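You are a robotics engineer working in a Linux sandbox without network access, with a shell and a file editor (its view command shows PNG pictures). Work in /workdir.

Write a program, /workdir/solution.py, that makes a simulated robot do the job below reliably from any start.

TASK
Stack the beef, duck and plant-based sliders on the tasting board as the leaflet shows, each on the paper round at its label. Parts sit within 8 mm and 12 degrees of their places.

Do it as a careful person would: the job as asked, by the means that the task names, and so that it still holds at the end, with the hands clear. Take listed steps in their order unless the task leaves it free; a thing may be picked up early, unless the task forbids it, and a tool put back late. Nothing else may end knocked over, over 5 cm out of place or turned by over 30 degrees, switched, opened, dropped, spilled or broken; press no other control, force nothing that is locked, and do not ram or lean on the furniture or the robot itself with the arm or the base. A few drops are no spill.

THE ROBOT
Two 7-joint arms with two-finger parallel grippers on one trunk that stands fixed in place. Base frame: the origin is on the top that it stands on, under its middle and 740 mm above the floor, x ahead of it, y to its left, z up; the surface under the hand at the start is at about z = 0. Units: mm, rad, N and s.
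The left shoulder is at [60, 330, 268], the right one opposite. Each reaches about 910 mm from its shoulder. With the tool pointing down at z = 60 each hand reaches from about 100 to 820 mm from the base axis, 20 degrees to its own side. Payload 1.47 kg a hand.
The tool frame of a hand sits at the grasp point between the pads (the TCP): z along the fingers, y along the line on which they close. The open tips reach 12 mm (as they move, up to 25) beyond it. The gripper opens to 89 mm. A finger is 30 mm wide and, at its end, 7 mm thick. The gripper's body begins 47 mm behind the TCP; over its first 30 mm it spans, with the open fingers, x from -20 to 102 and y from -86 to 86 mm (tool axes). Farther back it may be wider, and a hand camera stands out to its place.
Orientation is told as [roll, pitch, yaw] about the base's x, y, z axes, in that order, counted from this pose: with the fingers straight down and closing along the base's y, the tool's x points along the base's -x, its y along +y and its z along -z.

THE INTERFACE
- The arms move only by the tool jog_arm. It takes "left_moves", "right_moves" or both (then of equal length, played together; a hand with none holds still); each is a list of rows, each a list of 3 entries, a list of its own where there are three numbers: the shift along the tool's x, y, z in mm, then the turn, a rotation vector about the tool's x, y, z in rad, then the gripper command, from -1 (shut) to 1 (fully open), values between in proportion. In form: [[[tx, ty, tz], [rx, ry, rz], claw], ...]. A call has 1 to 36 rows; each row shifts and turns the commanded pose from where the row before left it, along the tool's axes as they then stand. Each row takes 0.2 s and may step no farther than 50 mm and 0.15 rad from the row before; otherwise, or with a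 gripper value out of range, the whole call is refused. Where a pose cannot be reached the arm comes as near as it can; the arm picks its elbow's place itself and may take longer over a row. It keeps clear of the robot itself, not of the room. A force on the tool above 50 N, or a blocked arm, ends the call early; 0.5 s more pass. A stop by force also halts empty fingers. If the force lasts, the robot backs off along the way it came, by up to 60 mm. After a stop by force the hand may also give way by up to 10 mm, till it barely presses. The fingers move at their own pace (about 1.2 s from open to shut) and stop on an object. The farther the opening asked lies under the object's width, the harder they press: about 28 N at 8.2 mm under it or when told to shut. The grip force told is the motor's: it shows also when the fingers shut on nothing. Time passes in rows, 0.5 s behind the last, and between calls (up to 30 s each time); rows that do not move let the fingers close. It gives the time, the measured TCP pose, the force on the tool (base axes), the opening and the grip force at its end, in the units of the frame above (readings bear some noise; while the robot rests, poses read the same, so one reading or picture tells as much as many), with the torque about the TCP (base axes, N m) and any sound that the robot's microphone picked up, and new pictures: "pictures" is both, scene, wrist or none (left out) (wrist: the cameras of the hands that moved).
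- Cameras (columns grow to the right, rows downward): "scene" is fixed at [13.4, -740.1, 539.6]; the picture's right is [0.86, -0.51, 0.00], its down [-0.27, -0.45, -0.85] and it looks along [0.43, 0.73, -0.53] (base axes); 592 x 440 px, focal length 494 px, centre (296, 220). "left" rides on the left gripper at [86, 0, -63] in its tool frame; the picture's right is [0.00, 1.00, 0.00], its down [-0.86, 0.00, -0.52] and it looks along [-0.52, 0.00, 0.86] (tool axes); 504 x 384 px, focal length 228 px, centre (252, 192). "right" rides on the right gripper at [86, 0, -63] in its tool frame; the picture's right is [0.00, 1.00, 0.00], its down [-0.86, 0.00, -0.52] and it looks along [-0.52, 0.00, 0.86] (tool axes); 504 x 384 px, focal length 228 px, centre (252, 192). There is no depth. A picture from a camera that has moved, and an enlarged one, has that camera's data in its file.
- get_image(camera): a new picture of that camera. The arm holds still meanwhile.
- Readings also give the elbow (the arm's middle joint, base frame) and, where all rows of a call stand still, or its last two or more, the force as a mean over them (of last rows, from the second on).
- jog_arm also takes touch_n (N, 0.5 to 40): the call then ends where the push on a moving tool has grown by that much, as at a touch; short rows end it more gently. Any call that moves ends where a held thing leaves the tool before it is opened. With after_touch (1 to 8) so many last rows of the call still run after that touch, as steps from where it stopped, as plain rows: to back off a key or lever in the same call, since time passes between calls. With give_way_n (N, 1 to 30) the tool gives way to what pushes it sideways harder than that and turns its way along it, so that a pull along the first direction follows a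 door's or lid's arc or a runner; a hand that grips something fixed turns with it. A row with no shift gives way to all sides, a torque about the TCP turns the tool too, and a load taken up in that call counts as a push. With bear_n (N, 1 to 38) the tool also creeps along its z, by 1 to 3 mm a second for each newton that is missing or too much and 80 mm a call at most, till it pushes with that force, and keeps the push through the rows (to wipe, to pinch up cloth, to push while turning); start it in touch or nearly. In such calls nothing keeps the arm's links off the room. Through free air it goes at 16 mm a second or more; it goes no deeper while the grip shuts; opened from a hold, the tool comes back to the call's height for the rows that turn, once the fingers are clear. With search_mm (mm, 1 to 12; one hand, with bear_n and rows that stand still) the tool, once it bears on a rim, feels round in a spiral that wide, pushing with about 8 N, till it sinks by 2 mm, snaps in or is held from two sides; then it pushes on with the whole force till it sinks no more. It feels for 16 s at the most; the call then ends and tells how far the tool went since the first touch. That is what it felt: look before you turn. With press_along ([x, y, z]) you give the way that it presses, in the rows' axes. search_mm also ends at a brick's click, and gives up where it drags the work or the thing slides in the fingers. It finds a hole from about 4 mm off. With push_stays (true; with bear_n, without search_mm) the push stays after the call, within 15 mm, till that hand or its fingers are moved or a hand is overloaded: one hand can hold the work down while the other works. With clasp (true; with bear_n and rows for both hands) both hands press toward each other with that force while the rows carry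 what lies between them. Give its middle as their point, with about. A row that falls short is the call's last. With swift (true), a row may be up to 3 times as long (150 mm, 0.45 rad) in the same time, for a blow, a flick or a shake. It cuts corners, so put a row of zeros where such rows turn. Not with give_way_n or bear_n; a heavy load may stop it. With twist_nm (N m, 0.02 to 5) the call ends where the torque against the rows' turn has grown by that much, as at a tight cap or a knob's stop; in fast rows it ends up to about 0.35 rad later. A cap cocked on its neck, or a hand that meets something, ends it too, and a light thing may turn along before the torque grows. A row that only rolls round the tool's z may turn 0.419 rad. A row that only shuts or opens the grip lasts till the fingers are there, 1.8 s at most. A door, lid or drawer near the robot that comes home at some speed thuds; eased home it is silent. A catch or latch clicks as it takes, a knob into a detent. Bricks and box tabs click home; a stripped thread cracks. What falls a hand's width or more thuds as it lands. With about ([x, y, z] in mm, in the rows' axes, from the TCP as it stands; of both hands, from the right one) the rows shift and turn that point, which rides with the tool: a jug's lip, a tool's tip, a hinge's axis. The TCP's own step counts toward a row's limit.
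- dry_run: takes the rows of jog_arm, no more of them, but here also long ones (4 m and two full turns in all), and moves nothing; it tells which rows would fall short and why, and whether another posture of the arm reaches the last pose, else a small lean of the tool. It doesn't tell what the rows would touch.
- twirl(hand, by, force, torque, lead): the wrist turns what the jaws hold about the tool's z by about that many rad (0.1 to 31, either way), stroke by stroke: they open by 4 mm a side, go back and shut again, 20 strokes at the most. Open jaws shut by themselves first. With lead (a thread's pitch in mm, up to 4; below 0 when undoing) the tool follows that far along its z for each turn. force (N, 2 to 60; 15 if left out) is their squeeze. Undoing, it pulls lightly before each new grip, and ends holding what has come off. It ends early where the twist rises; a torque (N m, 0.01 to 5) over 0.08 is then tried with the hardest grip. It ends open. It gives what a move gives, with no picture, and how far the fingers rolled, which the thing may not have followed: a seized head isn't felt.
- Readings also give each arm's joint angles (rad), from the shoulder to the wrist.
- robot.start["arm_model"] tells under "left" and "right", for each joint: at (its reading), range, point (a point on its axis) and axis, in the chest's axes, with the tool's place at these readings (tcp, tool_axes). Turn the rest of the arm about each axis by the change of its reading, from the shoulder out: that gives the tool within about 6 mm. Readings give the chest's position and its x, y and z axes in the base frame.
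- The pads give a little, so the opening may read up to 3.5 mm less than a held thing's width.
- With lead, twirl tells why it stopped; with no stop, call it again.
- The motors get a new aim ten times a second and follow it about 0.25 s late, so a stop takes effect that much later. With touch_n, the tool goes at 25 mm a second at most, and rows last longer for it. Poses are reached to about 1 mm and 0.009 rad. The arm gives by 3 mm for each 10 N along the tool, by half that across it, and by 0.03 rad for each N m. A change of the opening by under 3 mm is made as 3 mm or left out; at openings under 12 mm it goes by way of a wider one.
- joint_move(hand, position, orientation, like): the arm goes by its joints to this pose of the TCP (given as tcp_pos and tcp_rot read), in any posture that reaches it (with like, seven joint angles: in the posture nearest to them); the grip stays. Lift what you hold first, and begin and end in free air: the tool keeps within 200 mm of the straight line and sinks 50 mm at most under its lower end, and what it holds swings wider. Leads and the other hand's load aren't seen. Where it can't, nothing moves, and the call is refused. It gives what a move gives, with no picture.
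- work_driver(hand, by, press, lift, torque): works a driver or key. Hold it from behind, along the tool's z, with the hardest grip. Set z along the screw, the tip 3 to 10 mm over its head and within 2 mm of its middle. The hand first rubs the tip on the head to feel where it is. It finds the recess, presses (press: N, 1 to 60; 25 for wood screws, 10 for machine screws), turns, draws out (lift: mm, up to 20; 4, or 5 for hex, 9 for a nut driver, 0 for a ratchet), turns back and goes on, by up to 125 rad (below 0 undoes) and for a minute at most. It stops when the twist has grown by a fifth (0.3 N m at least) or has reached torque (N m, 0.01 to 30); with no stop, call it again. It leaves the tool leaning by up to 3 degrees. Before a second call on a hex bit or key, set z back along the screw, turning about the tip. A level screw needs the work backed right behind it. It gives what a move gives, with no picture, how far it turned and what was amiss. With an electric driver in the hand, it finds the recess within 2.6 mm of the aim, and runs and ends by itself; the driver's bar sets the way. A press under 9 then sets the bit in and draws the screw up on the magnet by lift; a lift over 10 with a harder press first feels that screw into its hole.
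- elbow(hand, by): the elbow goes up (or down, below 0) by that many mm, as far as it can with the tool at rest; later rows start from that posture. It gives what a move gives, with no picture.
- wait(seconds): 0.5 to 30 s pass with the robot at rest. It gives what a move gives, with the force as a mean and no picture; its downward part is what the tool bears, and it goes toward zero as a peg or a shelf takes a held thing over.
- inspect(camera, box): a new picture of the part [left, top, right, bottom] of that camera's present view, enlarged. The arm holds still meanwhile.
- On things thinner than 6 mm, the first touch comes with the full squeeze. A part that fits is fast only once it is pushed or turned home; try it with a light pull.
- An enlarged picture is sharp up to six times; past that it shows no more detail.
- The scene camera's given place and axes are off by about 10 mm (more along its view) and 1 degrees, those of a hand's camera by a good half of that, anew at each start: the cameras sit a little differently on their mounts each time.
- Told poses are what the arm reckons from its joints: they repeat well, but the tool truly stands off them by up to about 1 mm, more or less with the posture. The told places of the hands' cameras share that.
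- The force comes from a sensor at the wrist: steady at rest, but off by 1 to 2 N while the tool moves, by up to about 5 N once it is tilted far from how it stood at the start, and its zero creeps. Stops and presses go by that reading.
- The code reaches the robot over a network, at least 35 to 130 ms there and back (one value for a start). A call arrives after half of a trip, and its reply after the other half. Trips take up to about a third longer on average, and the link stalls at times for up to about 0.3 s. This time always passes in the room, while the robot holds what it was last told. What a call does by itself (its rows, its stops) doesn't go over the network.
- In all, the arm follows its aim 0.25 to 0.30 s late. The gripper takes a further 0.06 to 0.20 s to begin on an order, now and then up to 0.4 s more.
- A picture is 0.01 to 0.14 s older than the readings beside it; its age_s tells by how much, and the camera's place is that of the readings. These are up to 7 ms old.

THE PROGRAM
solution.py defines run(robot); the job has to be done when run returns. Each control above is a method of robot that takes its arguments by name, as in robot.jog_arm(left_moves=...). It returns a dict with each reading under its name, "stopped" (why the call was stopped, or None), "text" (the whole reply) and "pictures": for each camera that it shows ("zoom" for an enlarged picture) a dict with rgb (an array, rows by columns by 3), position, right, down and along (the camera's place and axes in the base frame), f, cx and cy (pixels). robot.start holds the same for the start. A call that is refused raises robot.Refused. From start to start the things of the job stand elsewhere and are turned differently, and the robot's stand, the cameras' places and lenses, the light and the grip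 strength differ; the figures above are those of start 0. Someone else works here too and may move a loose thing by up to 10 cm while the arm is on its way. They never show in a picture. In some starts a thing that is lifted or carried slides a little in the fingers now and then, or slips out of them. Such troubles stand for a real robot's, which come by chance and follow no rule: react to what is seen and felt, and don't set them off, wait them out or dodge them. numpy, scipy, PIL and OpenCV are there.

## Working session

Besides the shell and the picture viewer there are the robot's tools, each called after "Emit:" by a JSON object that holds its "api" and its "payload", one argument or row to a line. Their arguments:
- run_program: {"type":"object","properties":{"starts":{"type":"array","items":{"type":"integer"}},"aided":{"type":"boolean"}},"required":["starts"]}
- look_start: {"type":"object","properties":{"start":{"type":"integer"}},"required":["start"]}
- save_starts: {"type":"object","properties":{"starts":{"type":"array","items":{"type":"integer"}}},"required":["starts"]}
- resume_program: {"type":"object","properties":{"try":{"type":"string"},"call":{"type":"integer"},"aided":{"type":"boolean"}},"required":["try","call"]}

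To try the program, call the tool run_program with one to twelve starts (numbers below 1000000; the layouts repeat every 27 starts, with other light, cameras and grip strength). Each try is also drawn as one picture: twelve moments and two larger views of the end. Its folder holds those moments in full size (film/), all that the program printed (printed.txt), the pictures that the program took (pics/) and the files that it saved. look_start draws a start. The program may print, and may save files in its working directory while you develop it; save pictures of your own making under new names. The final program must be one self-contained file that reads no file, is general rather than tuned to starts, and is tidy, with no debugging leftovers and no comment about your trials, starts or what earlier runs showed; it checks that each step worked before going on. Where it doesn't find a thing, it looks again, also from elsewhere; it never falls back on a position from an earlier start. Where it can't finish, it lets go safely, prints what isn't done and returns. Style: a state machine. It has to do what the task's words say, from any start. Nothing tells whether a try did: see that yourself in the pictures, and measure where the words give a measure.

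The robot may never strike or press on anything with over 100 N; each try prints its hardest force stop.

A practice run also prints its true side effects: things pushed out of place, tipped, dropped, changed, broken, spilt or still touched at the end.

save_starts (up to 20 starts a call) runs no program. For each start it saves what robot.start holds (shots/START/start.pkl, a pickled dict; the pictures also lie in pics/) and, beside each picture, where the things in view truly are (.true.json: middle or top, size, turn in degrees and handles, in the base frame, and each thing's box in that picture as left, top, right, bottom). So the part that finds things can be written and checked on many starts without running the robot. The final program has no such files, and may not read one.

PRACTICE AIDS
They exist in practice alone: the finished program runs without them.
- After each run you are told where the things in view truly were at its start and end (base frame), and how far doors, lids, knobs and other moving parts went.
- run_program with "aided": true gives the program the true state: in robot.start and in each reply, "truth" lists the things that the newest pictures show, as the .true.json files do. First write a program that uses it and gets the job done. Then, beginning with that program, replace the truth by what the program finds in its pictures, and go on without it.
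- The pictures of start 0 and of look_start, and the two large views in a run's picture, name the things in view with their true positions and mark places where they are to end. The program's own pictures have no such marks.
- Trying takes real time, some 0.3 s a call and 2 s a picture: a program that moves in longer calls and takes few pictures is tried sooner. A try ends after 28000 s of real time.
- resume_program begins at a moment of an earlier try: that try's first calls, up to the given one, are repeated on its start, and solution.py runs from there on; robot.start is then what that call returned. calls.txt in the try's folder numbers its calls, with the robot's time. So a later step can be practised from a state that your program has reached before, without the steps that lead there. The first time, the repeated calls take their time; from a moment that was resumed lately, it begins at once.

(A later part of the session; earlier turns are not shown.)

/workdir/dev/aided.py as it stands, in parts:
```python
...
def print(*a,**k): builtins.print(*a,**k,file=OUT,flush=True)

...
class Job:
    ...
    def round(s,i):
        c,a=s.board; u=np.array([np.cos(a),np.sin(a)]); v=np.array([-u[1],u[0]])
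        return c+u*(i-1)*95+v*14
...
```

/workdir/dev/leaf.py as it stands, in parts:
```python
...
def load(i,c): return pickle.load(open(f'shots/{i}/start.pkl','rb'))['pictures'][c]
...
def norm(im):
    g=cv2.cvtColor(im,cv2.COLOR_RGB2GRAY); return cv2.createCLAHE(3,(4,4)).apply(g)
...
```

Emit:
{"api": "run_program", "payload": {
  "starts": [178,179,180,181,182,183,184,185,186,187,188,189]
}}

```text
start 178: the program ran to its end; ended at 598 s after 446 calls; force stops 0; side effects: none; picture: runs/040_start178/film.png
truly, at the start (base frame, mm): tasting board middle [338.0, 47.0, 8.0], turned -93.0 degrees; slider bun heel middle [176.0, 452.0, 12.0], turned -88.0 degrees; cheddar beef patty middle [248.0, -188.0, 10.0], turned -108.0 degrees; cheddar beef patty middle [277.0, -376.0, 10.0], turned -108.0 degrees; pickle slice middle [196.0, -350.0, 9.0], turned -108.0 degrees; sesame slider crown middle [261.0, 455.0, 18.0], turned -88.0 degrees; slider bun heel middle [179.0, 367.0, 12.0], turned -88.0 degrees; white cheese duck patty middle [384.0, -321.0, 11.0], turned -108.0 degrees; tomato slice middle [329.0, -214.0, 9.0], turned -108.0 degrees; red onion slice middle [303.0, -295.0, 9.0], turned -108.0 degrees; sesame slider crown middle [264.0, 370.0, 18.0], turned -88.0 degrees; slider bun heel middle [181.0, 282.0, 12.0], turned -88.0 degrees; tomato slice middle [358.0, -402.0, 9.0], turned -108.0 degrees; plain plant-based patty middle [222.0, -269.0, 11.0], turned -108.0 degrees; pickle slice middle [410.0, -240.0, 9.0], turned -108.0 degrees; sesame slider crown middle [266.0, 285.0, 18.0], turned -88.0 degrees
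truly, at the end (base frame, mm): tasting board middle [338.0, 47.0, 8.0], turned -93.0 degrees; slider bun heel middle [356.0, 141.0, 24.0], turned -136.0 degrees; cheddar beef patty middle [357.0, 141.0, 37.0], turned -93.0 degrees; cheddar beef patty middle [355.0, 141.0, 48.0], turned -93.0 degrees; pickle slice middle [346.0, -49.0, 60.0], turned -72.0 degrees; sesame slider crown middle [357.0, 141.0, 77.0], turned -173.0 degrees; slider bun heel middle [351.0, 47.0, 24.0], turned -130.0 degrees; white cheese duck patty middle [351.0, 47.0, 38.0], turned -92.0 degrees; tomato slice middle [345.0, -49.0, 37.0], turned -102.0 degrees; red onion slice middle [351.0, 45.0, 59.0], turned -84.0 degrees; sesame slider crown middle [351.0, 48.0, 78.0], turned -118.0 degrees; slider bun heel middle [347.0, -48.0, 24.0], turned -100.0 degrees; tomato slice middle [351.0, 46.0, 50.0], turned -72.0 degrees; plain plant-based patty middle [346.0, -47.0, 49.0], turned -96.0 degrees; pickle slice middle [356.0, 140.0, 58.0], turned -113.0 degrees; sesame slider crown middle [347.0, -47.0, 79.0], turned -154.0 degrees
The beef slider is stacked.
The duck slider is stacked.
The plant slider is stacked.

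start 179: the program ran to its end; ended at 586 s after 447 calls; force stops 0; side effects: none; picture: runs/040_start179/film.png
truly, at the start (base frame, mm): tasting board middle [267.0, -1.0, 8.0], turned -144.0 degrees; slider bun heel middle [228.0, 433.0, 12.0], turned -87.0 degrees; cheddar beef patty middle [224.0, -257.0, 10.0], turned -82.0 degrees; cheddar beef patty middle [332.0, -413.0, 10.0], turned -82.0 degrees; pickle slice middle [247.0, -425.0, 9.0], turned -82.0 degrees; slider bun heel middle [233.0, 349.0, 12.0], turned -87.0 degrees; white cheese duck patty middle [404.0, -317.0, 11.0], turned -82.0 degrees; tomato slice middle [308.0, -245.0, 9.0], turned -82.0 degrees; red onion slice middle [320.0, -329.0, 9.0], turned -82.0 degrees; sesame slider crown middle [318.0, 354.0, 18.0], turned -87.0 degrees; slider bun heel middle [238.0, 264.0, 12.0], turned -87.0 degrees; tomato slice middle [416.0, -402.0, 9.0], turned -82.0 degrees; plain plant-based patty middle [235.0, -341.0, 11.0], turned -82.0 degrees; pickle slice middle [392.0, -233.0, 9.0], turned -82.0 degrees; sesame slider crown middle [323.0, 269.0, 18.0], turned -87.0 degrees; leaflet middle [586.0, 90.0, 133.0], turned -90.0 degrees
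truly, at the end (base frame, mm): tasting board middle [267.0, -1.0, 8.0], turned -144.0 degrees; slider bun heel middle [277.0, -12.0, 24.0], turned -153.0 degrees; cheddar beef patty middle [354.0, 42.0, 37.0], turned -55.0 degrees; cheddar beef patty middle [352.0, 43.0, 48.0], turned -54.0 degrees; sesame slider crown middle [276.0, -13.0, 78.0], turned -99.0 degrees; slider bun heel middle [353.0, 44.0, 24.0], turned -111.0 degrees; white cheese duck patty middle [276.0, -13.0, 38.0], turned -54.0 degrees; tomato slice middle [199.0, -69.0, 37.0], turned -82.0 degrees; sesame slider crown middle [353.0, 44.0, 77.0], turned -111.0 degrees; slider bun heel middle [199.0, -69.0, 24.0], turned -117.0 degrees; tomato slice middle [275.0, -13.0, 50.0], turned 7.0 degrees; plain plant-based patty middle [199.0, -68.0, 49.0], turned -46.0 degrees; sesame slider crown middle [199.0, -67.0, 79.0], turned -123.0 degrees; shallow bun pan middle [276.0, 351.0, 6.0], turned -87.0 degrees; shallow filling pan middle [320.0, -329.0, 6.0], turned -82.0 degrees
The beef slider is stacked.
The duck slider is stacked.
The plant slider is stacked.

start 180: the program ran to its end; ended at 634 s after 476 calls; force stops 0; side effects: none; picture: runs/040_start180/film.png
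truly, at the start (base frame, mm): tasting board middle [272.0, 67.0, 8.0], turned 2.0 degrees; slider bun heel middle [340.0, 438.0, 12.0], turned -100.0 degrees; cheddar beef patty middle [223.0, -86.0, 10.0], turned -103.0 degrees; cheddar beef patty middle [269.0, -270.0, 10.0], turned -103.0 degrees; pickle slice middle [186.0, -252.0, 9.0], turned -103.0 degrees; sesame slider crown middle [424.0, 423.0, 18.0], turned -100.0 degrees; slider bun heel middle [325.0, 354.0, 12.0], turned -100.0 degrees; white cheese duck patty middle [370.0, -206.0, 11.0], turned -103.0 degrees; tomato slice middle [306.0, -105.0, 9.0], turned -103.0 degrees; red onion slice middle [287.0, -187.0, 9.0], turned -103.0 degrees; sesame slider crown middle [409.0, 339.0, 18.0], turned -100.0 degrees; slider bun heel middle [311.0, 270.0, 12.0], turned -100.0 degrees; tomato slice middle [352.0, -289.0, 9.0], turned -103.0 degrees; plain plant-based patty middle [204.0, -169.0, 11.0], turned -103.0 degrees; pickle slice middle [389.0, -123.0, 9.0], turned -103.0 degrees; sesame slider crown middle [394.0, 256.0, 18.0], turned -100.0 degrees
truly, at the end (base frame, mm): tasting board middle [272.0, 67.0, 8.0], turned 2.0 degrees; slider bun heel middle [176.0, 78.0, 24.0], turned -167.0 degrees; cheddar beef patty middle [176.0, 77.0, 37.0], turned -88.0 degrees; cheddar beef patty middle [175.0, 78.0, 48.0], turned -88.0 degrees; pickle slice middle [175.0, 78.0, 58.0], turned -79.0 degrees; sesame slider crown middle [175.0, 78.0, 77.0], turned -106.0 degrees; slider bun heel middle [272.0, 81.0, 24.0], turned -130.0 degrees; white cheese duck patty middle [271.0, 80.0, 38.0], turned -88.0 degrees; tomato slice middle [366.0, 84.0, 37.0], turned -97.0 degrees; red onion slice middle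 [271.0, 80.0, 59.0], turned -91.0 degrees; sesame slider crown middle [271.0, 81.0, 78.0], turned -99.0 degrees; slider bun heel middle [367.0, 84.0, 24.0], turned -148.0 degrees; tomato slice middle [270.0, 80.0, 50.0], turned -79.0 degrees; plain plant-based patty middle [366.0, 84.0, 49.0], turned -86.0 degrees; pickle slice middle [365.0, 84.0, 60.0], turned -96.0 degrees; sesame slider crown middle [366.0, 85.0, 79.0], turned -112.0 degrees
The beef slider is stacked.
The duck slider is stacked.
The plant slider is stacked.

start 181: the program ran to its end; ended at 626 s after 483 calls; force stops 0; side effects: none; picture: runs/040_start181/film.png
truly, at the start (base frame, mm): tasting board middle [249.0, 7.0, 8.0], turned 87.0 degrees; slider bun heel middle [253.0, 413.0, 12.0], turned -92.0 degrees; cheddar beef patty middle [264.0, -222.0, 10.0], turned -97.0 degrees; cheddar beef patty middle [326.0, -401.0, 10.0], turned -97.0 degrees; pickle slice middle [242.0, -391.0, 9.0], turned -97.0 degrees; sesame slider crown middle [338.0, 410.0, 18.0], turned -92.0 degrees; slider bun heel middle [250.0, 328.0, 12.0], turned -92.0 degrees; white cheese duck patty middle [421.0, -328.0, 11.0], turned -97.0 degrees; tomato slice middle [348.0, -233.0, 9.0], turned -97.0 degrees; red onion slice middle [337.0, -317.0, 9.0], turned -97.0 degrees; sesame slider crown middle [335.0, 325.0, 18.0], turned -92.0 degrees; slider bun heel middle [246.0, 243.0, 12.0], turned -92.0 degrees; tomato slice middle [410.0, -412.0, 9.0], turned -97.0 degrees; plain plant-based patty middle [253.0, -306.0, 11.0], turned -97.0 degrees; pickle slice middle [432.0, -244.0, 9.0], turned -97.0 degrees; sesame slider crown middle [331.0, 240.0, 18.0], turned -92.0 degrees
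truly, at the end (base frame, mm): tasting board middle [249.0, 7.0, 8.0], turned 87.0 degrees; slider bun heel middle [240.0, 102.0, 24.0], turned -153.0 degrees; cheddar beef patty middle [230.0, -86.0, 37.0], turned -93.0 degrees; cheddar beef patty middle [230.0, -87.0, 48.0], turned -93.0 degrees; sesame slider crown middle [240.0, 103.0, 79.0], turned -153.0 degrees; slider bun heel middle [235.0, 8.0, 24.0], turned -123.0 degrees; white cheese duck patty middle [234.0, 9.0, 38.0], turned -93.0 degrees; tomato slice middle [239.0, 103.0, 37.0], turned -79.0 degrees; red onion slice middle [234.0, 8.0, 59.0], turned -68.0 degrees; sesame slider crown middle [235.0, 8.0, 78.0], turned -121.0 degrees; slider bun heel middle [231.0, -88.0, 24.0], turned -104.0 degrees; tomato slice middle [234.0, 8.0, 50.0], turned -110.0 degrees; plain plant-based patty middle [240.0, 103.0, 49.0], turned -61.0 degrees; pickle slice middle [239.0, 103.0, 60.0], turned -151.0 degrees; sesame slider crown middle [230.0, -87.0, 77.0], turned -110.0 degrees; shallow bun pan middle [292.0, 327.0, 6.0], turned -92.0 degrees
The beef slider is stacked.
The duck slider is stacked.
The plant slider is stacked.

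start 182: the program ran to its end; ended at 660 s after 473 calls; force stops 0; side effects: none; picture: runs/040_start182/film.png
truly, at the start (base frame, mm): tasting board middle [285.0, 12.0, 8.0], turned 129.0 degrees; slider bun heel middle [210.0, 437.0, 12.0], turned -88.0 degrees; cheddar beef patty middle [237.0, -233.0, 10.0], turned -92.0 degrees; cheddar beef patty middle [315.0, -406.0, 10.0], turned -92.0 degrees; pickle slice middle [230.0, -403.0, 9.0], turned -92.0 degrees; sesame slider crown middle [295.0, 440.0, 18.0], turned -88.0 degrees; slider bun heel middle [213.0, 352.0, 12.0], turned -88.0 degrees; white cheese duck patty middle [403.0, -325.0, 11.0], turned -92.0 degrees; tomato slice middle [322.0, -236.0, 9.0], turned -92.0 degrees; red onion slice middle [318.0, -321.0, 9.0], turned -92.0 degrees; sesame slider crown middle [298.0, 355.0, 18.0], turned -88.0 degrees; slider bun heel middle [216.0, 267.0, 12.0], turned -88.0 degrees; tomato slice middle [400.0, -410.0, 9.0], turned -92.0 degrees; plain plant-based patty middle [233.0, -318.0, 11.0], turned -92.0 degrees; pickle slice middle [407.0, -240.0, 9.0], turned -92.0 degrees; sesame slider crown middle [301.0, 270.0, 18.0], turned -88.0 degrees
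truly, at the end (base frame, mm): tasting board middle [285.0, 12.0, 8.0], turned 129.0 degrees; slider bun heel middle [215.0, 75.0, 24.0], turned -155.0 degrees; cheddar beef patty middle [335.0, -71.0, 37.0], turned -141.0 degrees; cheddar beef patty middle [334.0, -70.0, 48.0], turned -141.0 degrees; pickle slice middle [332.0, -71.0, 58.0], turned -56.0 degrees; sesame slider crown middle [215.0, 76.0, 79.0], turned -160.0 degrees; slider bun heel middle [276.0, 1.0, 24.0], turned -124.0 degrees; white cheese duck patty middle [275.0, 3.0, 38.0], turned -51.0 degrees; tomato slice middle [213.0, 76.0, 37.0], turned -80.0 degrees; red onion slice middle [274.0, 4.0, 59.0], turned -68.0 degrees; sesame slider crown middle [274.0, 2.0, 78.0], turned -118.0 degrees; slider bun heel middle [333.0, -72.0, 24.0], turned -99.0 degrees; tomato slice middle [273.0, 2.0, 50.0], turned -57.0 degrees; plain plant-based patty middle [215.0, 77.0, 49.0], turned -56.0 degrees; pickle slice middle [214.0, 76.0, 60.0], turned -87.0 degrees; sesame slider crown middle [334.0, -72.0, 77.0], turned -100.0 degrees
The beef slider is stacked.
The duck slider is stacked.
The plant slider is stacked.

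start 183: the program ran to its end; ended at 670 s after 485 calls; force stops 0; side effects: none; picture: runs/040_start183/film.png
truly, at the start (base frame, mm): tasting board middle [379.0, 216.0, 8.0], turned -90.0 degrees; slider bun heel middle [259.0, 646.0, 12.0], turned -106.0 degrees; cheddar beef patty middle [191.0, -19.0, 10.0], turned -99.0 degrees; cheddar beef patty middle [250.0, -200.0, 10.0], turned -99.0 degrees; sesame slider crown middle [341.0, 622.0, 18.0], turned -106.0 degrees; slider bun heel middle [235.0, 565.0, 12.0], turned -106.0 degrees; white cheese duck patty middle [347.0, -128.0, 11.0], turned -99.0 degrees; tomato slice middle [276.0, -32.0, 9.0], turned -99.0 degrees; red onion slice middle [263.0, -116.0, 9.0], turned -99.0 degrees; sesame slider crown middle [317.0, 541.0, 18.0], turned -106.0 degrees; slider bun heel middle [211.0, 483.0, 12.0], turned -106.0 degrees; tomato slice middle [334.0, -212.0, 9.0], turned -99.0 degrees; pickle slice middle [360.0, -44.0, 9.0], turned -99.0 degrees; sesame slider crown middle [293.0, 459.0, 18.0], turned -106.0 degrees; shallow bun pan middle [276.0, 553.0, 6.0], turned -106.0 degrees; leaflet middle [587.0, 259.0, 133.0], turned -93.0 degrees
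truly, at the end (base frame, mm): tasting board middle [379.0, 216.0, 8.0], turned -90.0 degrees; slider bun heel middle [391.0, 311.0, 24.0], turned -177.0 degrees; cheddar beef patty middle [394.0, 312.0, 37.0], turned -89.0 degrees; cheddar beef patty middle [394.0, 310.0, 48.0], turned -90.0 degrees; sesame slider crown middle [392.0, 310.0, 77.0], turned -131.0 degrees; slider bun heel middle [392.0, 217.0, 24.0], turned -131.0 degrees; white cheese duck patty middle [396.0, 214.0, 38.0], turned -91.0 degrees; red onion slice middle [394.0, 215.0, 59.0], turned -94.0 degrees; sesame slider crown middle [392.0, 216.0, 78.0], turned -144.0 degrees; slider bun heel middle [394.0, 121.0, 24.0], turned -135.0 degrees; tomato slice middle [394.0, 215.0, 50.0], turned -82.0 degrees; plain plant-based patty middle [393.0, 120.0, 49.0], turned -93.0 degrees; pickle slice middle [394.0, 309.0, 58.0], turned -111.0 degrees; sesame slider crown middle [394.0, 123.0, 79.0], turned -88.0 degrees; shallow bun pan middle [276.0, 553.0, 6.0], turned -106.0 degrees
The beef slider is stacked.
The duck slider is stacked.
The plant slider is stacked.

start 184: the program ran to its end; ended at 605 s after 463 calls; force stops 0; side effects: none; picture: runs/040_start184/film.png
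truly, at the start (base frame, mm): tasting board middle [319.0, 105.0, 8.0], turned -19.0 degrees; slider bun heel middle [264.0, 465.0, 12.0], turned -67.0 degrees; cheddar beef patty middle [246.0, -163.0, 10.0], turned -92.0 degrees; cheddar beef patty middle [326.0, -336.0, 10.0], turned -92.0 degrees; sesame slider crown middle [342.0, 499.0, 18.0], turned -67.0 degrees; slider bun heel middle [297.0, 387.0, 12.0], turned -67.0 degrees; white cheese duck patty middle [414.0, -253.0, 11.0], turned -92.0 degrees; tomato slice middle [331.0, -166.0, 9.0], turned -92.0 degrees; red onion slice middle [329.0, -251.0, 9.0], turned -92.0 degrees; sesame slider crown middle [375.0, 421.0, 18.0], turned -67.0 degrees; slider bun heel middle [330.0, 309.0, 12.0], turned -67.0 degrees; tomato slice middle [411.0, -338.0, 9.0], turned -92.0 degrees; pickle slice middle [416.0, -168.0, 9.0], turned -92.0 degrees; sesame slider crown middle [408.0, 342.0, 18.0], turned -67.0 degrees; leaflet middle [615.0, 80.0, 133.0], turned -87.0 degrees; shallow filling pan middle [329.0, -251.0, 6.0], turned -92.0 degrees
truly, at the end (base frame, mm): tasting board middle [319.0, 105.0, 8.0], turned -19.0 degrees; slider bun heel middle [234.0, 150.0, 24.0], turned -85.0 degrees; cheddar beef patty middle [234.0, 149.0, 37.0], turned -109.0 degrees; cheddar beef patty middle [234.0, 149.0, 48.0], turned -109.0 degrees; pickle slice middle [233.0, 150.0, 58.0], turned -55.0 degrees; sesame slider crown middle [235.0, 150.0, 77.0], turned -115.0 degrees; slider bun heel middle [324.0, 118.0, 24.0], turned -92.0 degrees; white cheese duck patty middle [323.0, 118.0, 38.0], turned -109.0 degrees; tomato slice middle [413.0, 87.0, 37.0], turned -79.0 degrees; red onion slice middle [324.0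, 118.0, 59.0], turned -74.0 degrees; sesame slider crown middle [324.0, 119.0, 78.0], turned -91.0 degrees; slider bun heel middle [414.0, 87.0, 24.0], turned -110.0 degrees; tomato slice middle [323.0, 117.0, 50.0], turned -110.0 degrees; plain plant-based patty middle [414.0, 87.0, 49.0], turned -61.0 degrees; pickle slice middle [413.0, 87.0, 60.0], turned -103.0 degrees; sesame slider crown middle [414.0, 88.0, 79.0], turned -48.0 degrees
The beef slider is stacked.
The duck slider is stacked.
The plant slider is stacked.

start 185: the program ran to its end; ended at 577 s after 444 calls; force stops 0; side effects: none; picture: runs/040_start185/film.png
truly, at the start (base frame, mm): tasting board middle [271.0, 7.0, 8.0], turned -130.0 degrees; slider bun heel middle [276.0, 442.0, 12.0], turned -108.0 degrees; cheddar beef patty middle [313.0, -422.0, 10.0], turned -77.0 degrees; pickle slice middle [231.0, -442.0, 9.0], turned -77.0 degrees; sesame slider crown middle [357.0, 416.0, 18.0], turned -108.0 degrees; slider bun heel middle [250.0, 361.0, 12.0], turned -108.0 degrees; white cheese duck patty middle [377.0, -320.0, 11.0], turned -77.0 degrees; sesame slider crown middle [331.0, 335.0, 18.0], turned -108.0 degrees; slider bun heel middle [224.0, 280.0, 12.0], turned -108.0 degrees; tomato slice middle [396.0, -403.0, 9.0], turned -77.0 degrees; pickle slice middle [357.0, -238.0, 9.0], turned -77.0 degrees; sesame slider crown middle [305.0, 254.0, 18.0], turned -108.0 degrees; leaflet middle [593.0, 112.0, 133.0], turned -88.0 degrees; shallow filling pan middle [294.0, -340.0, 6.0], turned -77.0 degrees; shallow bun pan middle [291.0, 348.0, 6.0], turned -108.0 degrees
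truly, at the end (base frame, mm): tasting board middle [271.0, 7.0, 8.0], turned -130.0 degrees; cheddar beef patty middle [342.0, 72.0, 37.0], turned -39.0 degrees; cheddar beef patty middle [342.0, 71.0, 48.0], turned 49.0 degrees; sesame slider crown middle [342.0, 70.0, 77.0], turned -149.0 degrees; slider bun heel middle [282.0, -2.0, 24.0], turned -144.0 degrees; white cheese duck patty middle [281.0, -3.0, 38.0], turned -39.0 degrees; tomato slice middle [222.0, -75.0, 37.0], turned -83.0 degrees; red onion slice middle [281.0, -1.0, 59.0], turned -47.0 degrees; sesame slider crown middle [281.0, -1.0, 78.0], turned -138.0 degrees; slider bun heel middle [221.0, -75.0, 24.0], turned -113.0 degrees; tomato slice middle [281.0, -1.0, 50.0], turned -41.0 degrees; plain plant-based patty middle [220.0, -73.0, 49.0], turned -40.0 degrees; pickle slice middle [343.0, 70.0, 58.0], turned -58.0 degrees; sesame slider crown middle [221.0, -74.0, 79.0], turned -113.0 degrees; shallow bun pan middle [291.0, 348.0, 6.0], turned -108.0 degrees; shallow filling pan middle [294.0, -340.0, 6.0], turned -77.0 degrees
The beef slider is stacked.
The duck slider is stacked.
The plant slider is stacked.

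start 186: the program ran to its end; ended at 634 s after 473 calls; force stops 0; side effects: none; picture: runs/040_start186/film.png
truly, at the start (base frame, mm): tasting board middle [259.0, -9.0, 8.0], turned -90.0 degrees; slider bun heel middle [234.0, 438.0, 12.0], turned -75.0 degrees; cheddar beef patty middle [187.0, -274.0, 10.0], turned -77.0 degrees; cheddar beef patty middle [308.0, -421.0, 10.0], turned -77.0 degrees; pickle slice middle [225.0, -440.0, 9.0], turned -77.0 degrees; sesame slider crown middle [317.0, 459.0, 18.0], turned -75.0 degrees; slider bun heel middle [256.0, 355.0, 12.0], turned -75.0 degrees; white cheese duck patty middle [372.0, -319.0, 11.0], turned -77.0 degrees; tomato slice middle [270.0, -255.0, 9.0], turned -77.0 degrees; red onion slice middle [289.0, -338.0, 9.0], turned -77.0 degrees; sesame slider crown middle [338.0, 377.0, 18.0], turned -75.0 degrees; slider bun heel middle [278.0, 273.0, 12.0], turned -75.0 degrees; tomato slice middle [390.0, -402.0, 9.0], turned -77.0 degrees; plain plant-based patty middle [206.0, -357.0, 11.0], turned -77.0 degrees; pickle slice middle [353.0, -236.0, 9.0], turned -77.0 degrees; sesame slider crown middle [360.0, 295.0, 18.0], turned -75.0 degrees
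truly, at the end (base frame, mm): tasting board middle [259.0, -9.0, 8.0], turned -90.0 degrees; slider bun heel middle [274.0, 86.0, 24.0], turned -93.0 degrees; cheddar beef patty middle [273.0, 86.0, 37.0], turned 0.0 degrees; cheddar beef patty middle [273.0, 86.0, 48.0], turned -1.0 degrees; pickle slice middle [272.0, -104.0, 60.0], turned -34.0 degrees; sesame slider crown middle [274.0, 85.0, 77.0], turned -147.0 degrees; slider bun heel middle [272.0, -10.0, 24.0], turned -105.0 degrees; white cheese duck patty middle [273.0, -9.0, 38.0], turned -90.0 degrees; red onion slice middle [272.0, -8.0, 59.0], turned -47.0 degrees; sesame slider crown middle [272.0, -10.0, 78.0], turned -111.0 degrees; slider bun heel middle [272.0, -105.0, 24.0], turned -99.0 degrees; tomato slice middle [272.0, -11.0, 50.0], turned -42.0 degrees; plain plant-based patty middle [272.0, -105.0, 49.0], turned -47.0 degrees; pickle slice middle [273.0, 85.0, 58.0], turned -53.0 degrees; sesame slider crown middle [273.0, -105.0, 79.0], turned -99.0 degrees; shallow bun pan middle [298.0, 366.0, 6.0], turned -75.0 degrees
The beef slider is stacked.
The duck slider is stacked.
The plant slider is stacked.

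start 187: the program ran to its end; ended at 653 s after 451 calls; force stops 0; side effects: none; picture: runs/040_start187/film.png
truly, at the start (base frame, mm): tasting board middle [379.0, -1.0, 8.0], turned 98.0 degrees; slider bun heel middle [344.0, 438.0, 12.0], turned -89.0 degrees; cheddar beef patty middle [181.0, -250.0, 10.0], turned -85.0 degrees; cheddar beef patty middle [281.0, -412.0, 10.0], turned -85.0 degrees; pickle slice middle [196.0, -420.0, 9.0], turned -85.0 degrees; sesame slider crown middle [429.0, 439.0, 18.0], turned -89.0 degrees; slider bun heel middle [345.0, 353.0, 12.0], turned -89.0 degrees; white cheese duck patty middle [358.0, -320.0, 11.0], turned -85.0 degrees; tomato slice middle [266.0, -243.0, 9.0], turned -85.0 degrees; red onion slice middle [274.0, -327.0, 9.0], turned -85.0 degrees; sesame slider crown middle [430.0, 354.0, 18.0], turned -89.0 degrees; slider bun heel middle [346.0, 268.0, 12.0], turned -89.0 degrees; tomato slice middle [366.0, -404.0, 9.0], turned -85.0 degrees; plain plant-based patty middle [189.0, -335.0, 11.0], turned -85.0 degrees; pickle slice middle [351.0, -235.0, 9.0], turned -85.0 degrees; sesame slider crown middle [431.0, 269.0, 18.0], turned -89.0 degrees
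truly, at the end (base frame, mm): tasting board middle [303.0, 44.0, 8.0], turned 98.0 degrees; cheddar beef patty middle [303.0, -52.0, 37.0], turned -82.0 degrees; cheddar beef patty middle [302.0, -52.0, 48.0], turned 8.0 degrees; sesame slider crown middle [277.0, 136.0, 79.0], turned 151.0 degrees; slider bun heel middle [289.0, 42.0, 24.0], turned -119.0 degrees; white cheese duck patty middle [288.0, 42.0, 38.0], turned -82.0 degrees; red onion slice middle [290.0, 42.0, 59.0], turned -55.0 degrees; sesame slider crown middle [288.0, 42.0, 78.0], turned 145.0 degrees; slider bun heel middle [301.0, -52.0, 24.0], turned -150.0 degrees; tomato slice middle [289.0, 42.0, 50.0], turned -49.0 degrees; plain plant-based patty middle [275.0, 137.0, 49.0], turned -42.0 degrees; pickle slice middle [276.0, 137.0, 60.0], turned -61.0 degrees; sesame slider crown middle [302.0, -51.0, 77.0], turned -36.0 degrees; shallow bun pan middle [388.0, 353.0, 6.0], turned -89.0 degrees; shallow filling pan middle [274.0, -327.0, 6.0], turned -85.0 degrees
The beef slider is stacked.
The duck slider is stacked.
The plant slider is stacked.

start 188: the program ran to its end; ended at 609 s after 460 calls; force stops 0; side effects: none; picture: runs/040_start188/film.png
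truly, at the start (base frame, mm): tasting board middle [323.0, 14.0, 8.0], turned -92.0 degrees; slider bun heel middle [314.0, 438.0, 12.0], turned -89.0 degrees; cheddar beef patty middle [254.0, -216.0, 10.0], turned -102.0 degrees; cheddar beef patty middle [303.0, -400.0, 10.0], turned -102.0 degrees; pickle slice middle [220.0, -383.0, 9.0], turned -102.0 degrees; sesame slider crown middle [399.0, 439.0, 18.0], turned -89.0 degrees; slider bun heel middle [315.0, 353.0, 12.0], turned -89.0 degrees; white cheese duck patty middle [403.0, -333.0, 11.0], turned -102.0 degrees; tomato slice middle [337.0, -233.0, 9.0], turned -102.0 degrees; red onion slice middle [320.0, -316.0, 9.0], turned -102.0 degrees; sesame slider crown middle [400.0, 354.0, 18.0], turned -89.0 degrees; slider bun heel middle [317.0, 268.0, 12.0], turned -89.0 degrees; tomato slice middle [386.0, -417.0, 9.0], turned -102.0 degrees; plain plant-based patty middle [237.0, -299.0, 11.0], turned -102.0 degrees; pickle slice middle [420.0, -250.0, 9.0], turned -102.0 degrees; sesame slider crown middle [402.0, 269.0, 18.0], turned -89.0 degrees
truly, at the end (base frame, mm): tasting board middle [323.0, 14.0, 8.0], turned -92.0 degrees; slider bun heel middle [341.0, 108.0, 24.0], turned -88.0 degrees; cheddar beef patty middle [341.0, 109.0, 37.0], turned -93.0 degrees; cheddar beef patty middle [341.0, 107.0, 48.0], turned -93.0 degrees; pickle slice middle [332.0, -83.0, 60.0], turned -71.0 degrees; sesame slider crown middle [340.0, 106.0, 77.0], turned -113.0 degrees; slider bun heel middle [337.0, 13.0, 24.0], turned -119.0 degrees; white cheese duck patty middle [338.0, 13.0, 38.0], turned -92.0 degrees; tomato slice middle [333.0, -82.0, 37.0], turned -101.0 degrees; red onion slice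 middle [337.0, 14.0, 59.0], turned -78.0 degrees; sesame slider crown middle [337.0, 13.0, 78.0], turned -120.0 degrees; slider bun heel middle [333.0, -83.0, 24.0], turned -161.0 degrees; tomato slice middle [338.0, 13.0, 50.0], turned -65.0 degrees; plain plant-based patty middle [333.0, -82.0, 49.0], turned -84.0 degrees; pickle slice middle [340.0, 108.0, 58.0], turned -108.0 degrees; sesame slider crown middle [334.0, -82.0, 79.0], turned -66.0 degrees
The beef slider is stacked.
The duck slider is stacked.
The plant slider is stacked.

start 189: the program ran to its end; ended at 664 s after 484 calls; force stops 0; side effects: none; picture: runs/040_start189/film.png
truly, at the start (base frame, mm): tasting board middle [334.0, 68.0, 8.0], turned -11.0 degrees; slider bun heel middle [274.0, 427.0, 12.0], turned -77.0 degrees; cheddar beef patty middle [245.0, -197.0, 10.0], turned -87.0 degrees; cheddar beef patty middle [338.0, -363.0, 10.0], turned -87.0 degrees; pickle slice middle [253.0, -367.0, 9.0], turned -87.0 degrees; sesame slider crown middle [357.0, 446.0, 18.0], turned -77.0 degrees; slider bun heel middle [292.0, 344.0, 12.0], turned -77.0 degrees; white cheese duck patty middle [419.0, -275.0, 11.0], turned -87.0 degrees; tomato slice middle [330.0, -194.0, 9.0], turned -87.0 degrees; red onion slice middle [334.0, -278.0, 9.0], turned -87.0 degrees; sesame slider crown middle [375.0, 363.0, 18.0], turned -77.0 degrees; slider bun heel middle [310.0, 261.0, 12.0], turned -77.0 degrees; tomato slice middle [423.0, -359.0, 9.0], turned -87.0 degrees; plain plant-based patty middle [249.0, -282.0, 11.0], turned -87.0 degrees; pickle slice middle [415.0, -190.0, 9.0], turned -87.0 degrees; sesame slider crown middle [393.0, 280.0, 18.0],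 turned -77.0 degrees
truly, at the end (base frame, mm): tasting board middle [334.0, 68.0, 8.0], turned -11.0 degrees; slider bun heel middle [244.0, 101.0, 24.0], turned -89.0 degrees; cheddar beef patty middle [244.0, 100.0, 37.0], turned -100.0 degrees; cheddar beef patty middle [244.0, 100.0, 48.0], turned -100.0 degrees; pickle slice middle [243.0, 99.0, 58.0], turned -45.0 degrees; sesame slider crown middle [244.0, 100.0, 77.0], turned -150.0 degrees; slider bun heel middle [337.0, 82.0, 24.0], turned -102.0 degrees; white cheese duck patty middle [338.0, 82.0, 38.0], turned -101.0 degrees; tomato slice middle [431.0, 64.0, 37.0], turned -16.0 degrees; red onion slice middle [337.0, 83.0, 59.0], turned -64.0 degrees; sesame slider crown middle [337.0, 82.0, 78.0], turned -102.0 degrees; slider bun heel middle [429.0, 65.0, 24.0], turned -95.0 degrees; tomato slice middle [337.0, 82.0, 50.0], turned 45.0 degrees; plain plant-based patty middle [431.0, 64.0, 49.0], turned -44.0 degrees; pickle slice middle [431.0, 64.0, 60.0], turned -87.0 degrees; sesame slider crown middle [429.0, 65.0, 79.0], turned -113.0 degrees
The beef slider is stacked.
The duck slider is stacked.
The plant slider is stacked.
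```

Emit:
{"api": "run_program", "payload": {
  "starts": [190,191,192]
}}

```text
start 190: the program ran to its end; ended at 605 s after 466 calls; force stops 0; side effects: none; picture: runs/041_start190/film.png
truly, at the start (base frame, mm): tasting board middle [285.0, -43.0, 8.0], turned -95.0 degrees; slider bun heel middle [335.0, 406.0, 12.0], turned -105.0 degrees; cheddar beef patty middle [329.0, -467.0, 10.0], turned -75.0 degrees; sesame slider crown middle [418.0, 383.0, 18.0], turned -105.0 degrees; slider bun heel middle [313.0, 324.0, 12.0], turned -105.0 degrees; white cheese duck patty middle [388.0, -363.0, 11.0], turned -75.0 degrees; tomato slice middle [284.0, -303.0, 9.0], turned -75.0 degrees; red onion slice middle [306.0, -385.0, 9.0], turned -75.0 degrees; sesame slider crown middle [395.0, 301.0, 18.0], turned -105.0 degrees; slider bun heel middle [291.0, 242.0, 12.0], turned -105.0 degrees; tomato slice middle [411.0, -445.0, 9.0], turned -75.0 degrees; pickle slice middle [366.0, -281.0, 9.0], turned -75.0 degrees; sesame slider crown middle [373.0, 219.0, 18.0], turned -105.0 degrees; leaflet middle [605.0, -84.0, 133.0], turned -93.0 degrees; shallow filling pan middle [306.0, -385.0, 6.0], turned -75.0 degrees; shallow bun pan middle [354.0, 313.0, 6.0], turned -105.0 degrees
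truly, at the end (base frame, mm): tasting board middle [285.0, -43.0, 8.0], turned -95.0 degrees; slider bun heel middle [307.0, 52.0, 24.0], turned -155.0 degrees; cheddar beef patty middle [308.0, 51.0, 37.0], turned -4.0 degrees; cheddar beef patty middle [308.0, 51.0, 48.0], turned -6.0 degrees; pickle slice middle [291.0, -138.0, 60.0], turned -15.0 degrees; sesame slider crown middle [305.0, 51.0, 77.0], turned -99.0 degrees; slider bun heel middle [299.0, -42.0, 24.0], turned -129.0 degrees; white cheese duck patty middle [299.0, -43.0, 38.0], turned -95.0 degrees; tomato slice middle [292.0, -137.0, 37.0], turned -56.0 degrees; red onion slice middle [300.0, -45.0, 59.0], turned -45.0 degrees; sesame slider crown middle [298.0, -43.0, 78.0], turned -105.0 degrees; slider bun heel middle [291.0, -137.0, 24.0], turned -165.0 degrees; tomato slice middle [298.0, -45.0, 50.0], turned 3.0 degrees; plain plant-based patty middle [292.0, -137.0, 49.0], turned -45.0 degrees; pickle slice middle [307.0, 50.0, 58.0], turned -51.0 degrees; sesame slider crown middle [290.0, -137.0, 79.0], turned -105.0 degrees
The beef slider is stacked.
The duck slider is stacked.
The plant slider is stacked.

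start 191: the program ran to its end; ended at 580 s after 471 calls; force stops 0; side effects: none; picture: runs/041_start191/film.png
truly, at the start (base frame, mm): tasting board middle [243.0, -64.0, 8.0], turned 6.0 degrees; slider bun heel middle [301.0, 341.0, 12.0], turned -98.0 degrees; cheddar beef patty middle [232.0, -220.0, 10.0], turned -91.0 degrees; cheddar beef patty middle [315.0, -391.0, 10.0], turned -91.0 degrees; pickle slice middle [230.0, -390.0, 9.0], turned -91.0 degrees; sesame slider crown middle [385.0, 329.0, 18.0], turned -98.0 degrees; slider bun heel middle [288.0, 257.0, 12.0], turned -98.0 degrees; white cheese duck patty middle [401.0, -308.0, 11.0], turned -91.0 degrees; tomato slice middle [317.0, -221.0, 9.0], turned -91.0 degrees; red onion slice middle [316.0, -306.0, 9.0], turned -91.0 degrees; sesame slider crown middle [372.0, 245.0, 18.0], turned -98.0 degrees; slider bun heel middle [276.0, 173.0, 12.0], turned -98.0 degrees; tomato slice middle [400.0, -393.0, 9.0], turned -91.0 degrees; plain plant-based patty middle [231.0, -305.0, 11.0], turned -91.0 degrees; pickle slice middle [402.0, -223.0, 9.0], turned -91.0 degrees; sesame slider crown middle [360.0, 161.0, 18.0], turned -98.0 degrees
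truly, at the end (base frame, mm): tasting board middle [243.0, -64.0, 8.0], turned 6.0 degrees; slider bun heel middle [146.0, -60.0, 24.0], turned -110.0 degrees; cheddar beef patty middle [147.0, -61.0, 37.0], turned -83.0 degrees; cheddar beef patty middle [146.0, -61.0, 48.0], turned 6.0 degrees; pickle slice middle [148.0, -62.0, 58.0], turned -36.0 degrees; sesame slider crown middle [147.0, -60.0, 77.0], turned -177.0 degrees; slider bun heel middle [241.0, -51.0, 24.0], turned -123.0 degrees; white cheese duck patty middle [241.0, -51.0, 38.0], turned -83.0 degrees; tomato slice middle [336.0, -40.0, 37.0], turned -78.0 degrees; red onion slice middle [241.0, -51.0, 59.0], turned -67.0 degrees; sesame slider crown middle [241.0, -50.0, 78.0], turned -123.0 degrees; slider bun heel middle [335.0, -39.0, 24.0], turned -98.0 degrees; tomato slice middle [239.0, -51.0, 50.0], turned -109.0 degrees; plain plant-based patty middle [336.0, -40.0, 49.0], turned -73.0 degrees; pickle slice middle [335.0, -40.0, 60.0], turned -104.0 degrees; sesame slider crown middle [335.0, -39.0, 79.0], turned -98.0 degrees
The beef slider is stacked.
The duck slider is stacked.
The plant slider is stacked.

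start 192: the program ran to its end; ended at 585 s after 462 calls; force stops 0; side effects: none; picture: runs/041_start192/film.png
truly, at the start (base frame, mm): tasting board middle [331.0, 1.0, 8.0], turned -56.0 degrees; slider bun heel middle [211.0, 445.0, 12.0], turned -88.0 degrees; cheddar beef patty middle [230.0, -240.0, 10.0], turned -87.0 degrees; cheddar beef patty middle [323.0, -405.0, 10.0], turned -87.0 degrees; pickle slice middle [239.0, -410.0, 9.0], turned -87.0 degrees; sesame slider crown middle [296.0, 447.0, 18.0], turned -88.0 degrees; slider bun heel middle [214.0, 360.0, 12.0], turned -88.0 degrees; white cheese duck patty middle [404.0, -316.0, 11.0], turned -87.0 degrees; tomato slice middle [315.0, -236.0, 9.0], turned -87.0 degrees; red onion slice middle [319.0, -321.0, 9.0], turned -87.0 degrees; sesame slider crown middle [299.0, 362.0, 18.0], turned -88.0 degrees; slider bun heel middle [216.0, 275.0, 12.0], turned -88.0 degrees; tomato slice middle [408.0, -401.0, 9.0], turned -87.0 degrees; plain plant-based patty middle [234.0, -325.0, 11.0], turned -87.0 degrees; pickle slice middle [400.0, -231.0, 9.0], turned -87.0 degrees; sesame slider crown middle [301.0, 278.0, 18.0], turned -88.0 degrees
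truly, at the end (base frame, mm): tasting board middle [331.0, 1.0, 8.0], turned -56.0 degrees; slider bun heel middle [291.0, 88.0, 24.0], turned -149.0 degrees; cheddar beef patty middle [290.0, 88.0, 37.0], turned -56.0 degrees; cheddar beef patty middle [288.0, 88.0, 48.0], turned -57.0 degrees; sesame slider crown middle [289.0, 89.0, 77.0], turned -155.0 degrees; slider bun heel middle [342.0, 9.0, 24.0], turned -118.0 degrees; white cheese duck patty middle [341.0, 8.0, 38.0], turned -55.0 degrees; tomato slice middle [394.0, -71.0, 37.0], turned -99.0 degrees; red onion slice middle [341.0, 10.0, 59.0], turned -63.0 degrees; sesame slider crown middle [343.0, 10.0, 78.0], turned -118.0 degrees; slider bun heel middle [395.0, -70.0, 24.0], turned -101.0 degrees; tomato slice middle [341.0, 9.0, 50.0], turned -51.0 degrees; plain plant-based patty middle [395.0, -71.0, 49.0], turned -57.0 degrees; pickle slice middle [289.0, 86.0, 58.0], turned -81.0 degrees; sesame slider crown middle [396.0, -69.0, 79.0], turned -93.0 degrees; shallow bun pan middle [256.0, 361.0, 6.0], turned -88.0 degrees
The beef slider is stacked.
The duck slider is stacked.
The plant slider is stacked.
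```

View /workdir/runs/040_start187/film.png

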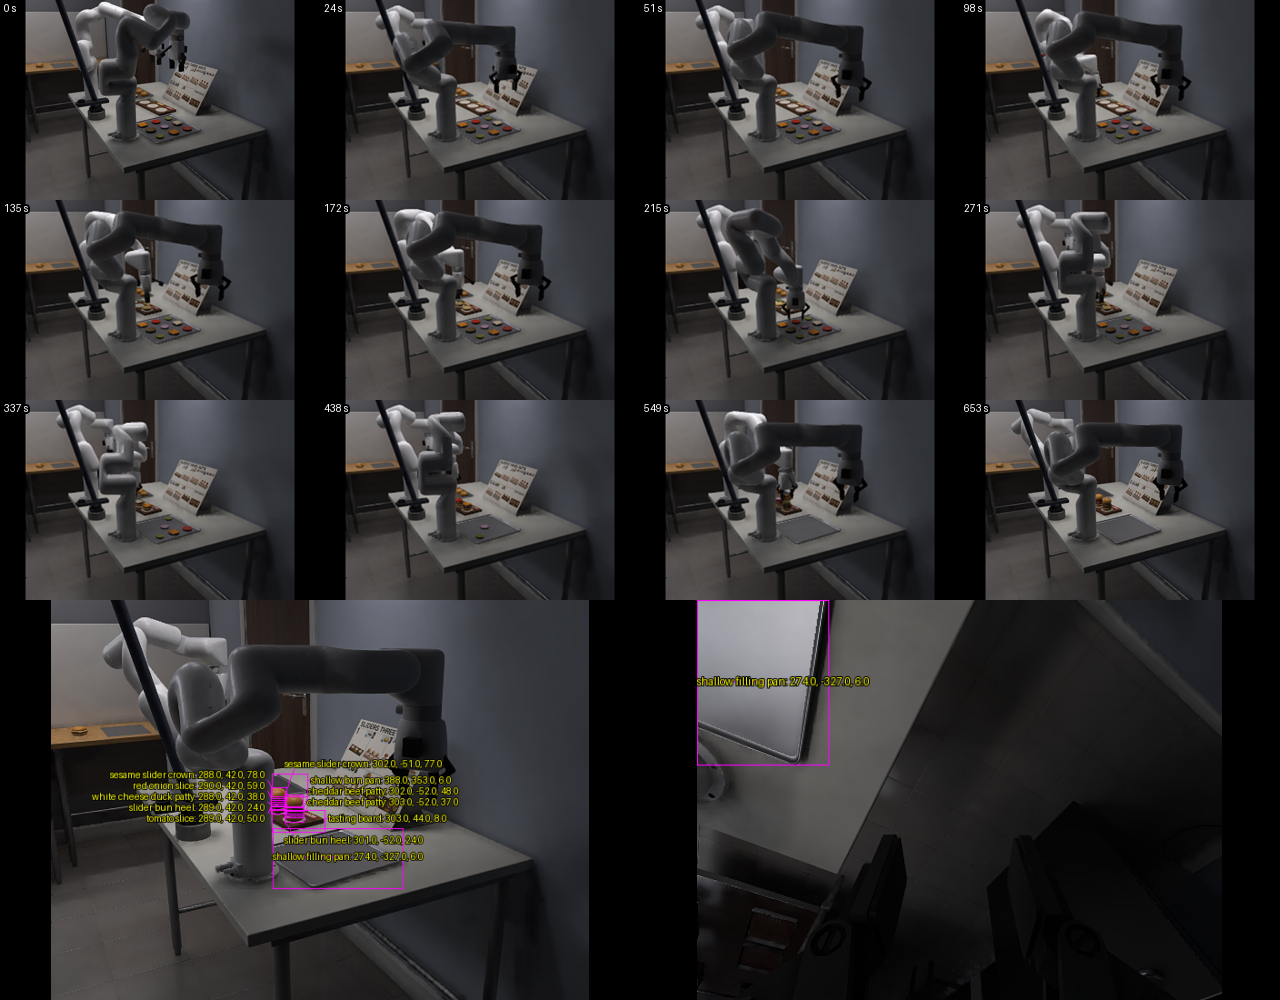

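```bash
cd /workdir/dev; cat > t21.py <<'E'
import numpy as np
D={183:((379,216,-90),"391 311;394 312 -89;394 310 -90;392 310;392 217;396 214 -91;394 215;392 216;394 121;394 215;393 120;394 309;394 123"),
184:((319,105,-19),"234 150;234 149 -109;234 149 -109;233 150;235 150;324 118;323 118 -109;413 87;324 118;324 119;414 87;323 117;414 87;413 87;414 88"),
185:((271,7,-130),"342 72 -39;342 71 49;342 70;282 -2;281 -3 -39;222 -75;281 -1;281 -1;221 -75;281 -1;220 -73;343 70;221 -74"),
186:((259,-9,-90),"274 86;273 86 0;273 86 -1;272 -104;274 85;272 -10;273 -9 -90;272 -8;272 -10;272 -105;272 -11;272 -105;273 85;273 -105"),
187:((303,44,98),"303 -52 -82;302 -52 8;277 136;289 42;288 42 -82;290 42;288 42;301 -52;289 42;275 137;276 137;302 -51"),
188:((323,14,-92),"341 108;341 109 -93;341 107 -93;332 -83;340 106;337 13;338 13 -92;333 -82;337 14;337 13;333 -83;338 13;333 -82;340 108;334 -82"),
189:((334,68,-11),"244 101;244 100 -100;244 100 -100;243 99;244 100;337 82;338 82 -101;431 64;337 83;337 82;429 65;337 82;431 64;431 64;429 65"),
190:((285,-43,-95),"307 52;308 51 -4;308 51 -6;291 -138;305 51;299 -42;299 -43 -95;292 -137;300 -45;298 -43;291 -137;298 -45;292 -137;307 50;290 -137"),
191:((243,-64,6),"146 -60;147 -61 -83;146 -61 6;148 -62;147 -60;241 -51;241 -51 -83;336 -40;241 -51;241 -50;335 -39;239 -51;336 -40;335 -40;335 -39"),
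192:((331,1,-56),"291 88;290 88 -56;288 88 -57;289 89;342 9;341 8 -55;394 -71;341 10;343 10;395 -70;341 9;395 -71;289 86;396 -69")}
for k,((x,y,a),s) in D.items():
    c,sn=np.cos(np.radians(a)),np.sin(np.radians(a)); R=np.array([[x+c*u-sn*14,y+sn*u+c*14] for u in(-95,0,95)])
    P=[list(map(float,p.split())) for p in s.split(';')]
    print(k,len(P),'off %.1f'%max(np.linalg.norm(R-p[:2],axis=1).min() for p in P),'yaw',max(abs((p[2]-a+45)%90-45) for p in P if len(p)>2))
E
python3 t21.py; cd ../runs; python3 - <<'E'
import glob,json,re
for d in sorted(glob.glob('039_*')+glob.glob('04[01]_*')):
    calls=[l.split()[-1] for l in open(d+'/calls.txt')]
    js=sorted(f for f in glob.glob(d+'/pics/*.json') if 'scene' not in f and not f.split('/')[-1].startswith('000'))
    zs=[json.load(open(f))['position'][2] for f in js]
    hi=[(js[i].split('/')[-1][:-5],round(z)) for i,z in enumerate(zs) if i>=16 and z>225]
    s=''.join(c[0] for c in calls)
    print(d,len(js),'long checks',len(re.findall('gw{7,}',s)),hi)
E
cmp /workdir/solution.py /workdir/runs/041_start192/solution.py && echo same; grep -nE "open\(|pickle\.|import (os|sys|json)|truth" /workdir/solution.py
```

```text
183 13 off 3.6 yaw 1.0
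184 15 off 1.5 yaw 0.0
185 13 off 1.9 yaw 1.0
186 14 off 2.2 yaw 1.0
187 12 off 1.4 yaw 0.0
188 15 off 2.5 yaw 1.0
189 15 off 1.7 yaw 1.0
190 15 off 2.3 yaw 1.0
191 15 off 2.7 yaw 1.0
192 14 off 2.0 yaw 1.0
039_start166 112 long checks 0 [('513_left', 231), ('515_left', 230), ('517_left', 230), ('519_left', 230), ('521_left', 231), ('527_left', 231)]
039_start167 117 long checks 0 [('513_left', 229), ('515_left', 229), ('518_left', 230), ('520_left', 231), ('522_left', 232), ('524_left', 232)]
039_start168 112 long checks 1 [('499_left', 230), ('501_left', 230), ('503_left', 231), ('505_left', 230), ('507_left', 232), ('509_left', 232)]
039_start169 112 long checks 0 [('473_left', 230), ('475_left', 230), ('477_left', 232), ('480_left', 232), ('482_left', 230), ('484_left', 231)]
039_start170 112 long checks 0 [('501_left', 230), ('503_left', 229), ('505_left', 230), ('507_left', 231), ('509_left', 232), ('511_left', 233)]
039_start171 118 long checks 0 [('273_right', 235), ('275_right', 234), ('506_left', 230), ('508_left', 230), ('510_left', 232), ('513_left', 230), ('515_left', 232), ('518_left', 232)]
039_start172 112 long checks 1 [('495_left', 230), ('497_left', 229), ('499_left', 231), ('502_left', 231), ('504_left', 231), ('506_left', 232)]
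039_start173 123 long checks 1 [('495_left', 263), ('497_left', 264), ('544_left', 231), ('546_left', 231), ('548_left', 230), ('550_left', 230), ('552_left', 232), ('554_left', 231)]
039_start174 112 long checks 0 [('481_left', 231), ('483_left', 231), ('485_left', 231), ('487_left', 231), ('490_left', 229), ('492_left', 230)]
039_start175 131 long checks 1 [('288_right', 265), ('290_right', 264), ('531_left', 230), ('533_left', 229), ('535_left', 231), ('537_left', 230), ('539_left', 232), ('541_left', 231)]
039_start176 112 long checks 0 [('498_left', 232), ('500_left', 232), ('502_left', 231), ('504_left', 232), ('506_left', 228), ('508_left', 231)]
039_start177 112 long checks 0 [('507_left', 230), ('510_left', 229), ('512_left', 230), ('514_left', 232), ('516_left', 232), ('518_left', 232)]
040_start178 112 long checks 0 [('479_left', 228), ('481_left', 230), ('483_left', 230), ('485_left', 231), ('487_left', 232), ('489_left', 233)]
040_start179 116 long checks 0 [('480_left', 231), ('482_left', 229), ('484_left', 233), ('486_left', 232), ('488_left', 229), ('491_left', 229)]
040_start180 112 long checks 1 [('511_left', 230), ('513_left', 229), ('516_left', 231), ('518_left', 232), ('520_left', 232), ('522_left', 232)]
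040_start181 112 long checks 1 [('517_left', 232), ('519_left', 231), ('521_left', 231), ('523_left', 231), ('525_left', 230), ('528_left', 229)]
040_start182 115 long checks 1 [('072_left', 234), ('075_left', 233), ('508_left', 231), ('510_left', 231), ('512_left', 230), ('514_left', 230), ('516_left', 230), ('518_left', 229)]
040_start183 113 long checks 0 [('520_left', 230), ('523_left', 230), ('525_left', 230), ('527_left', 231), ('529_left', 231), ('531_left', 232)]
040_start184 112 long checks 0 [('497_left', 229), ('499_left', 230), ('501_left', 230), ('503_left', 231), ('505_left', 231), ('507_left', 232)]
040_start185 112 long checks 0 [('478_left', 230), ('480_left', 230), ('482_left', 230), ('484_left', 230), ('486_left', 232), ('488_left', 231)]
040_start186 112 long checks 0 [('507_left', 231), ('509_left', 230), ('511_left', 232), ('513_left', 231), ('515_left', 232), ('517_left', 232)]
040_start187 115 long checks 0 [('075_left', 233), ('078_left', 233), ('483_left', 232), ('485_left', 231), ('487_left', 230), ('489_left', 230), ('491_left', 229), ('494_left', 229)]
040_start188 112 long checks 0 [('493_left', 229), ('495_left', 230), ('497_left', 231), ('499_left', 231), ('501_left', 232), ('503_left', 232)]
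040_start189 114 long checks 0 [('519_left', 231), ('521_left', 229), ('523_left', 230), ('525_left', 230), ('527_left', 233), ('529_left', 231)]
041_start190 114 long checks 2 [('498_left', 229), ('500_left', 228), ('502_left', 230), ('504_left', 230), ('506_left', 231), ('508_left', 232)]
041_start191 114 long checks 1 [('504_left', 230), ('506_left', 229), ('508_left', 231), ('510_left', 231), ('512_left', 233), ('514_left', 232)]
041_start192 115 long checks 0 [('495_left', 230), ('497_left', 229), ('499_left', 230), ('502_left', 231), ('504_left', 232), ('506_left', 231)]
same
```

```bash
cd /workdir/runs; python3 - <<'E'
from PIL import Image, ImageDraw
import glob
W=Image.new('RGB',(378*4,288*2))
for r,(d,key) in enumerate((('039_start173','495_left'),('039_start175','288_right'))):
    fs=sorted(f for f in glob.glob(d+'/pics/*.png') if 'scene' not in f); i=[n for n,f in enumerate(fs) if key in f][0]
    for c,f in enumerate(fs[i-3:i+1]):
        im=Image.open(f).resize((378,288)); ImageDraw.Draw(im).text((4,4),f,fill=(255,255,0)); W.paste(im,(378*c,288*r))
W.save('/workdir/dev/searches.png')
E
```

```text
(no output)
```

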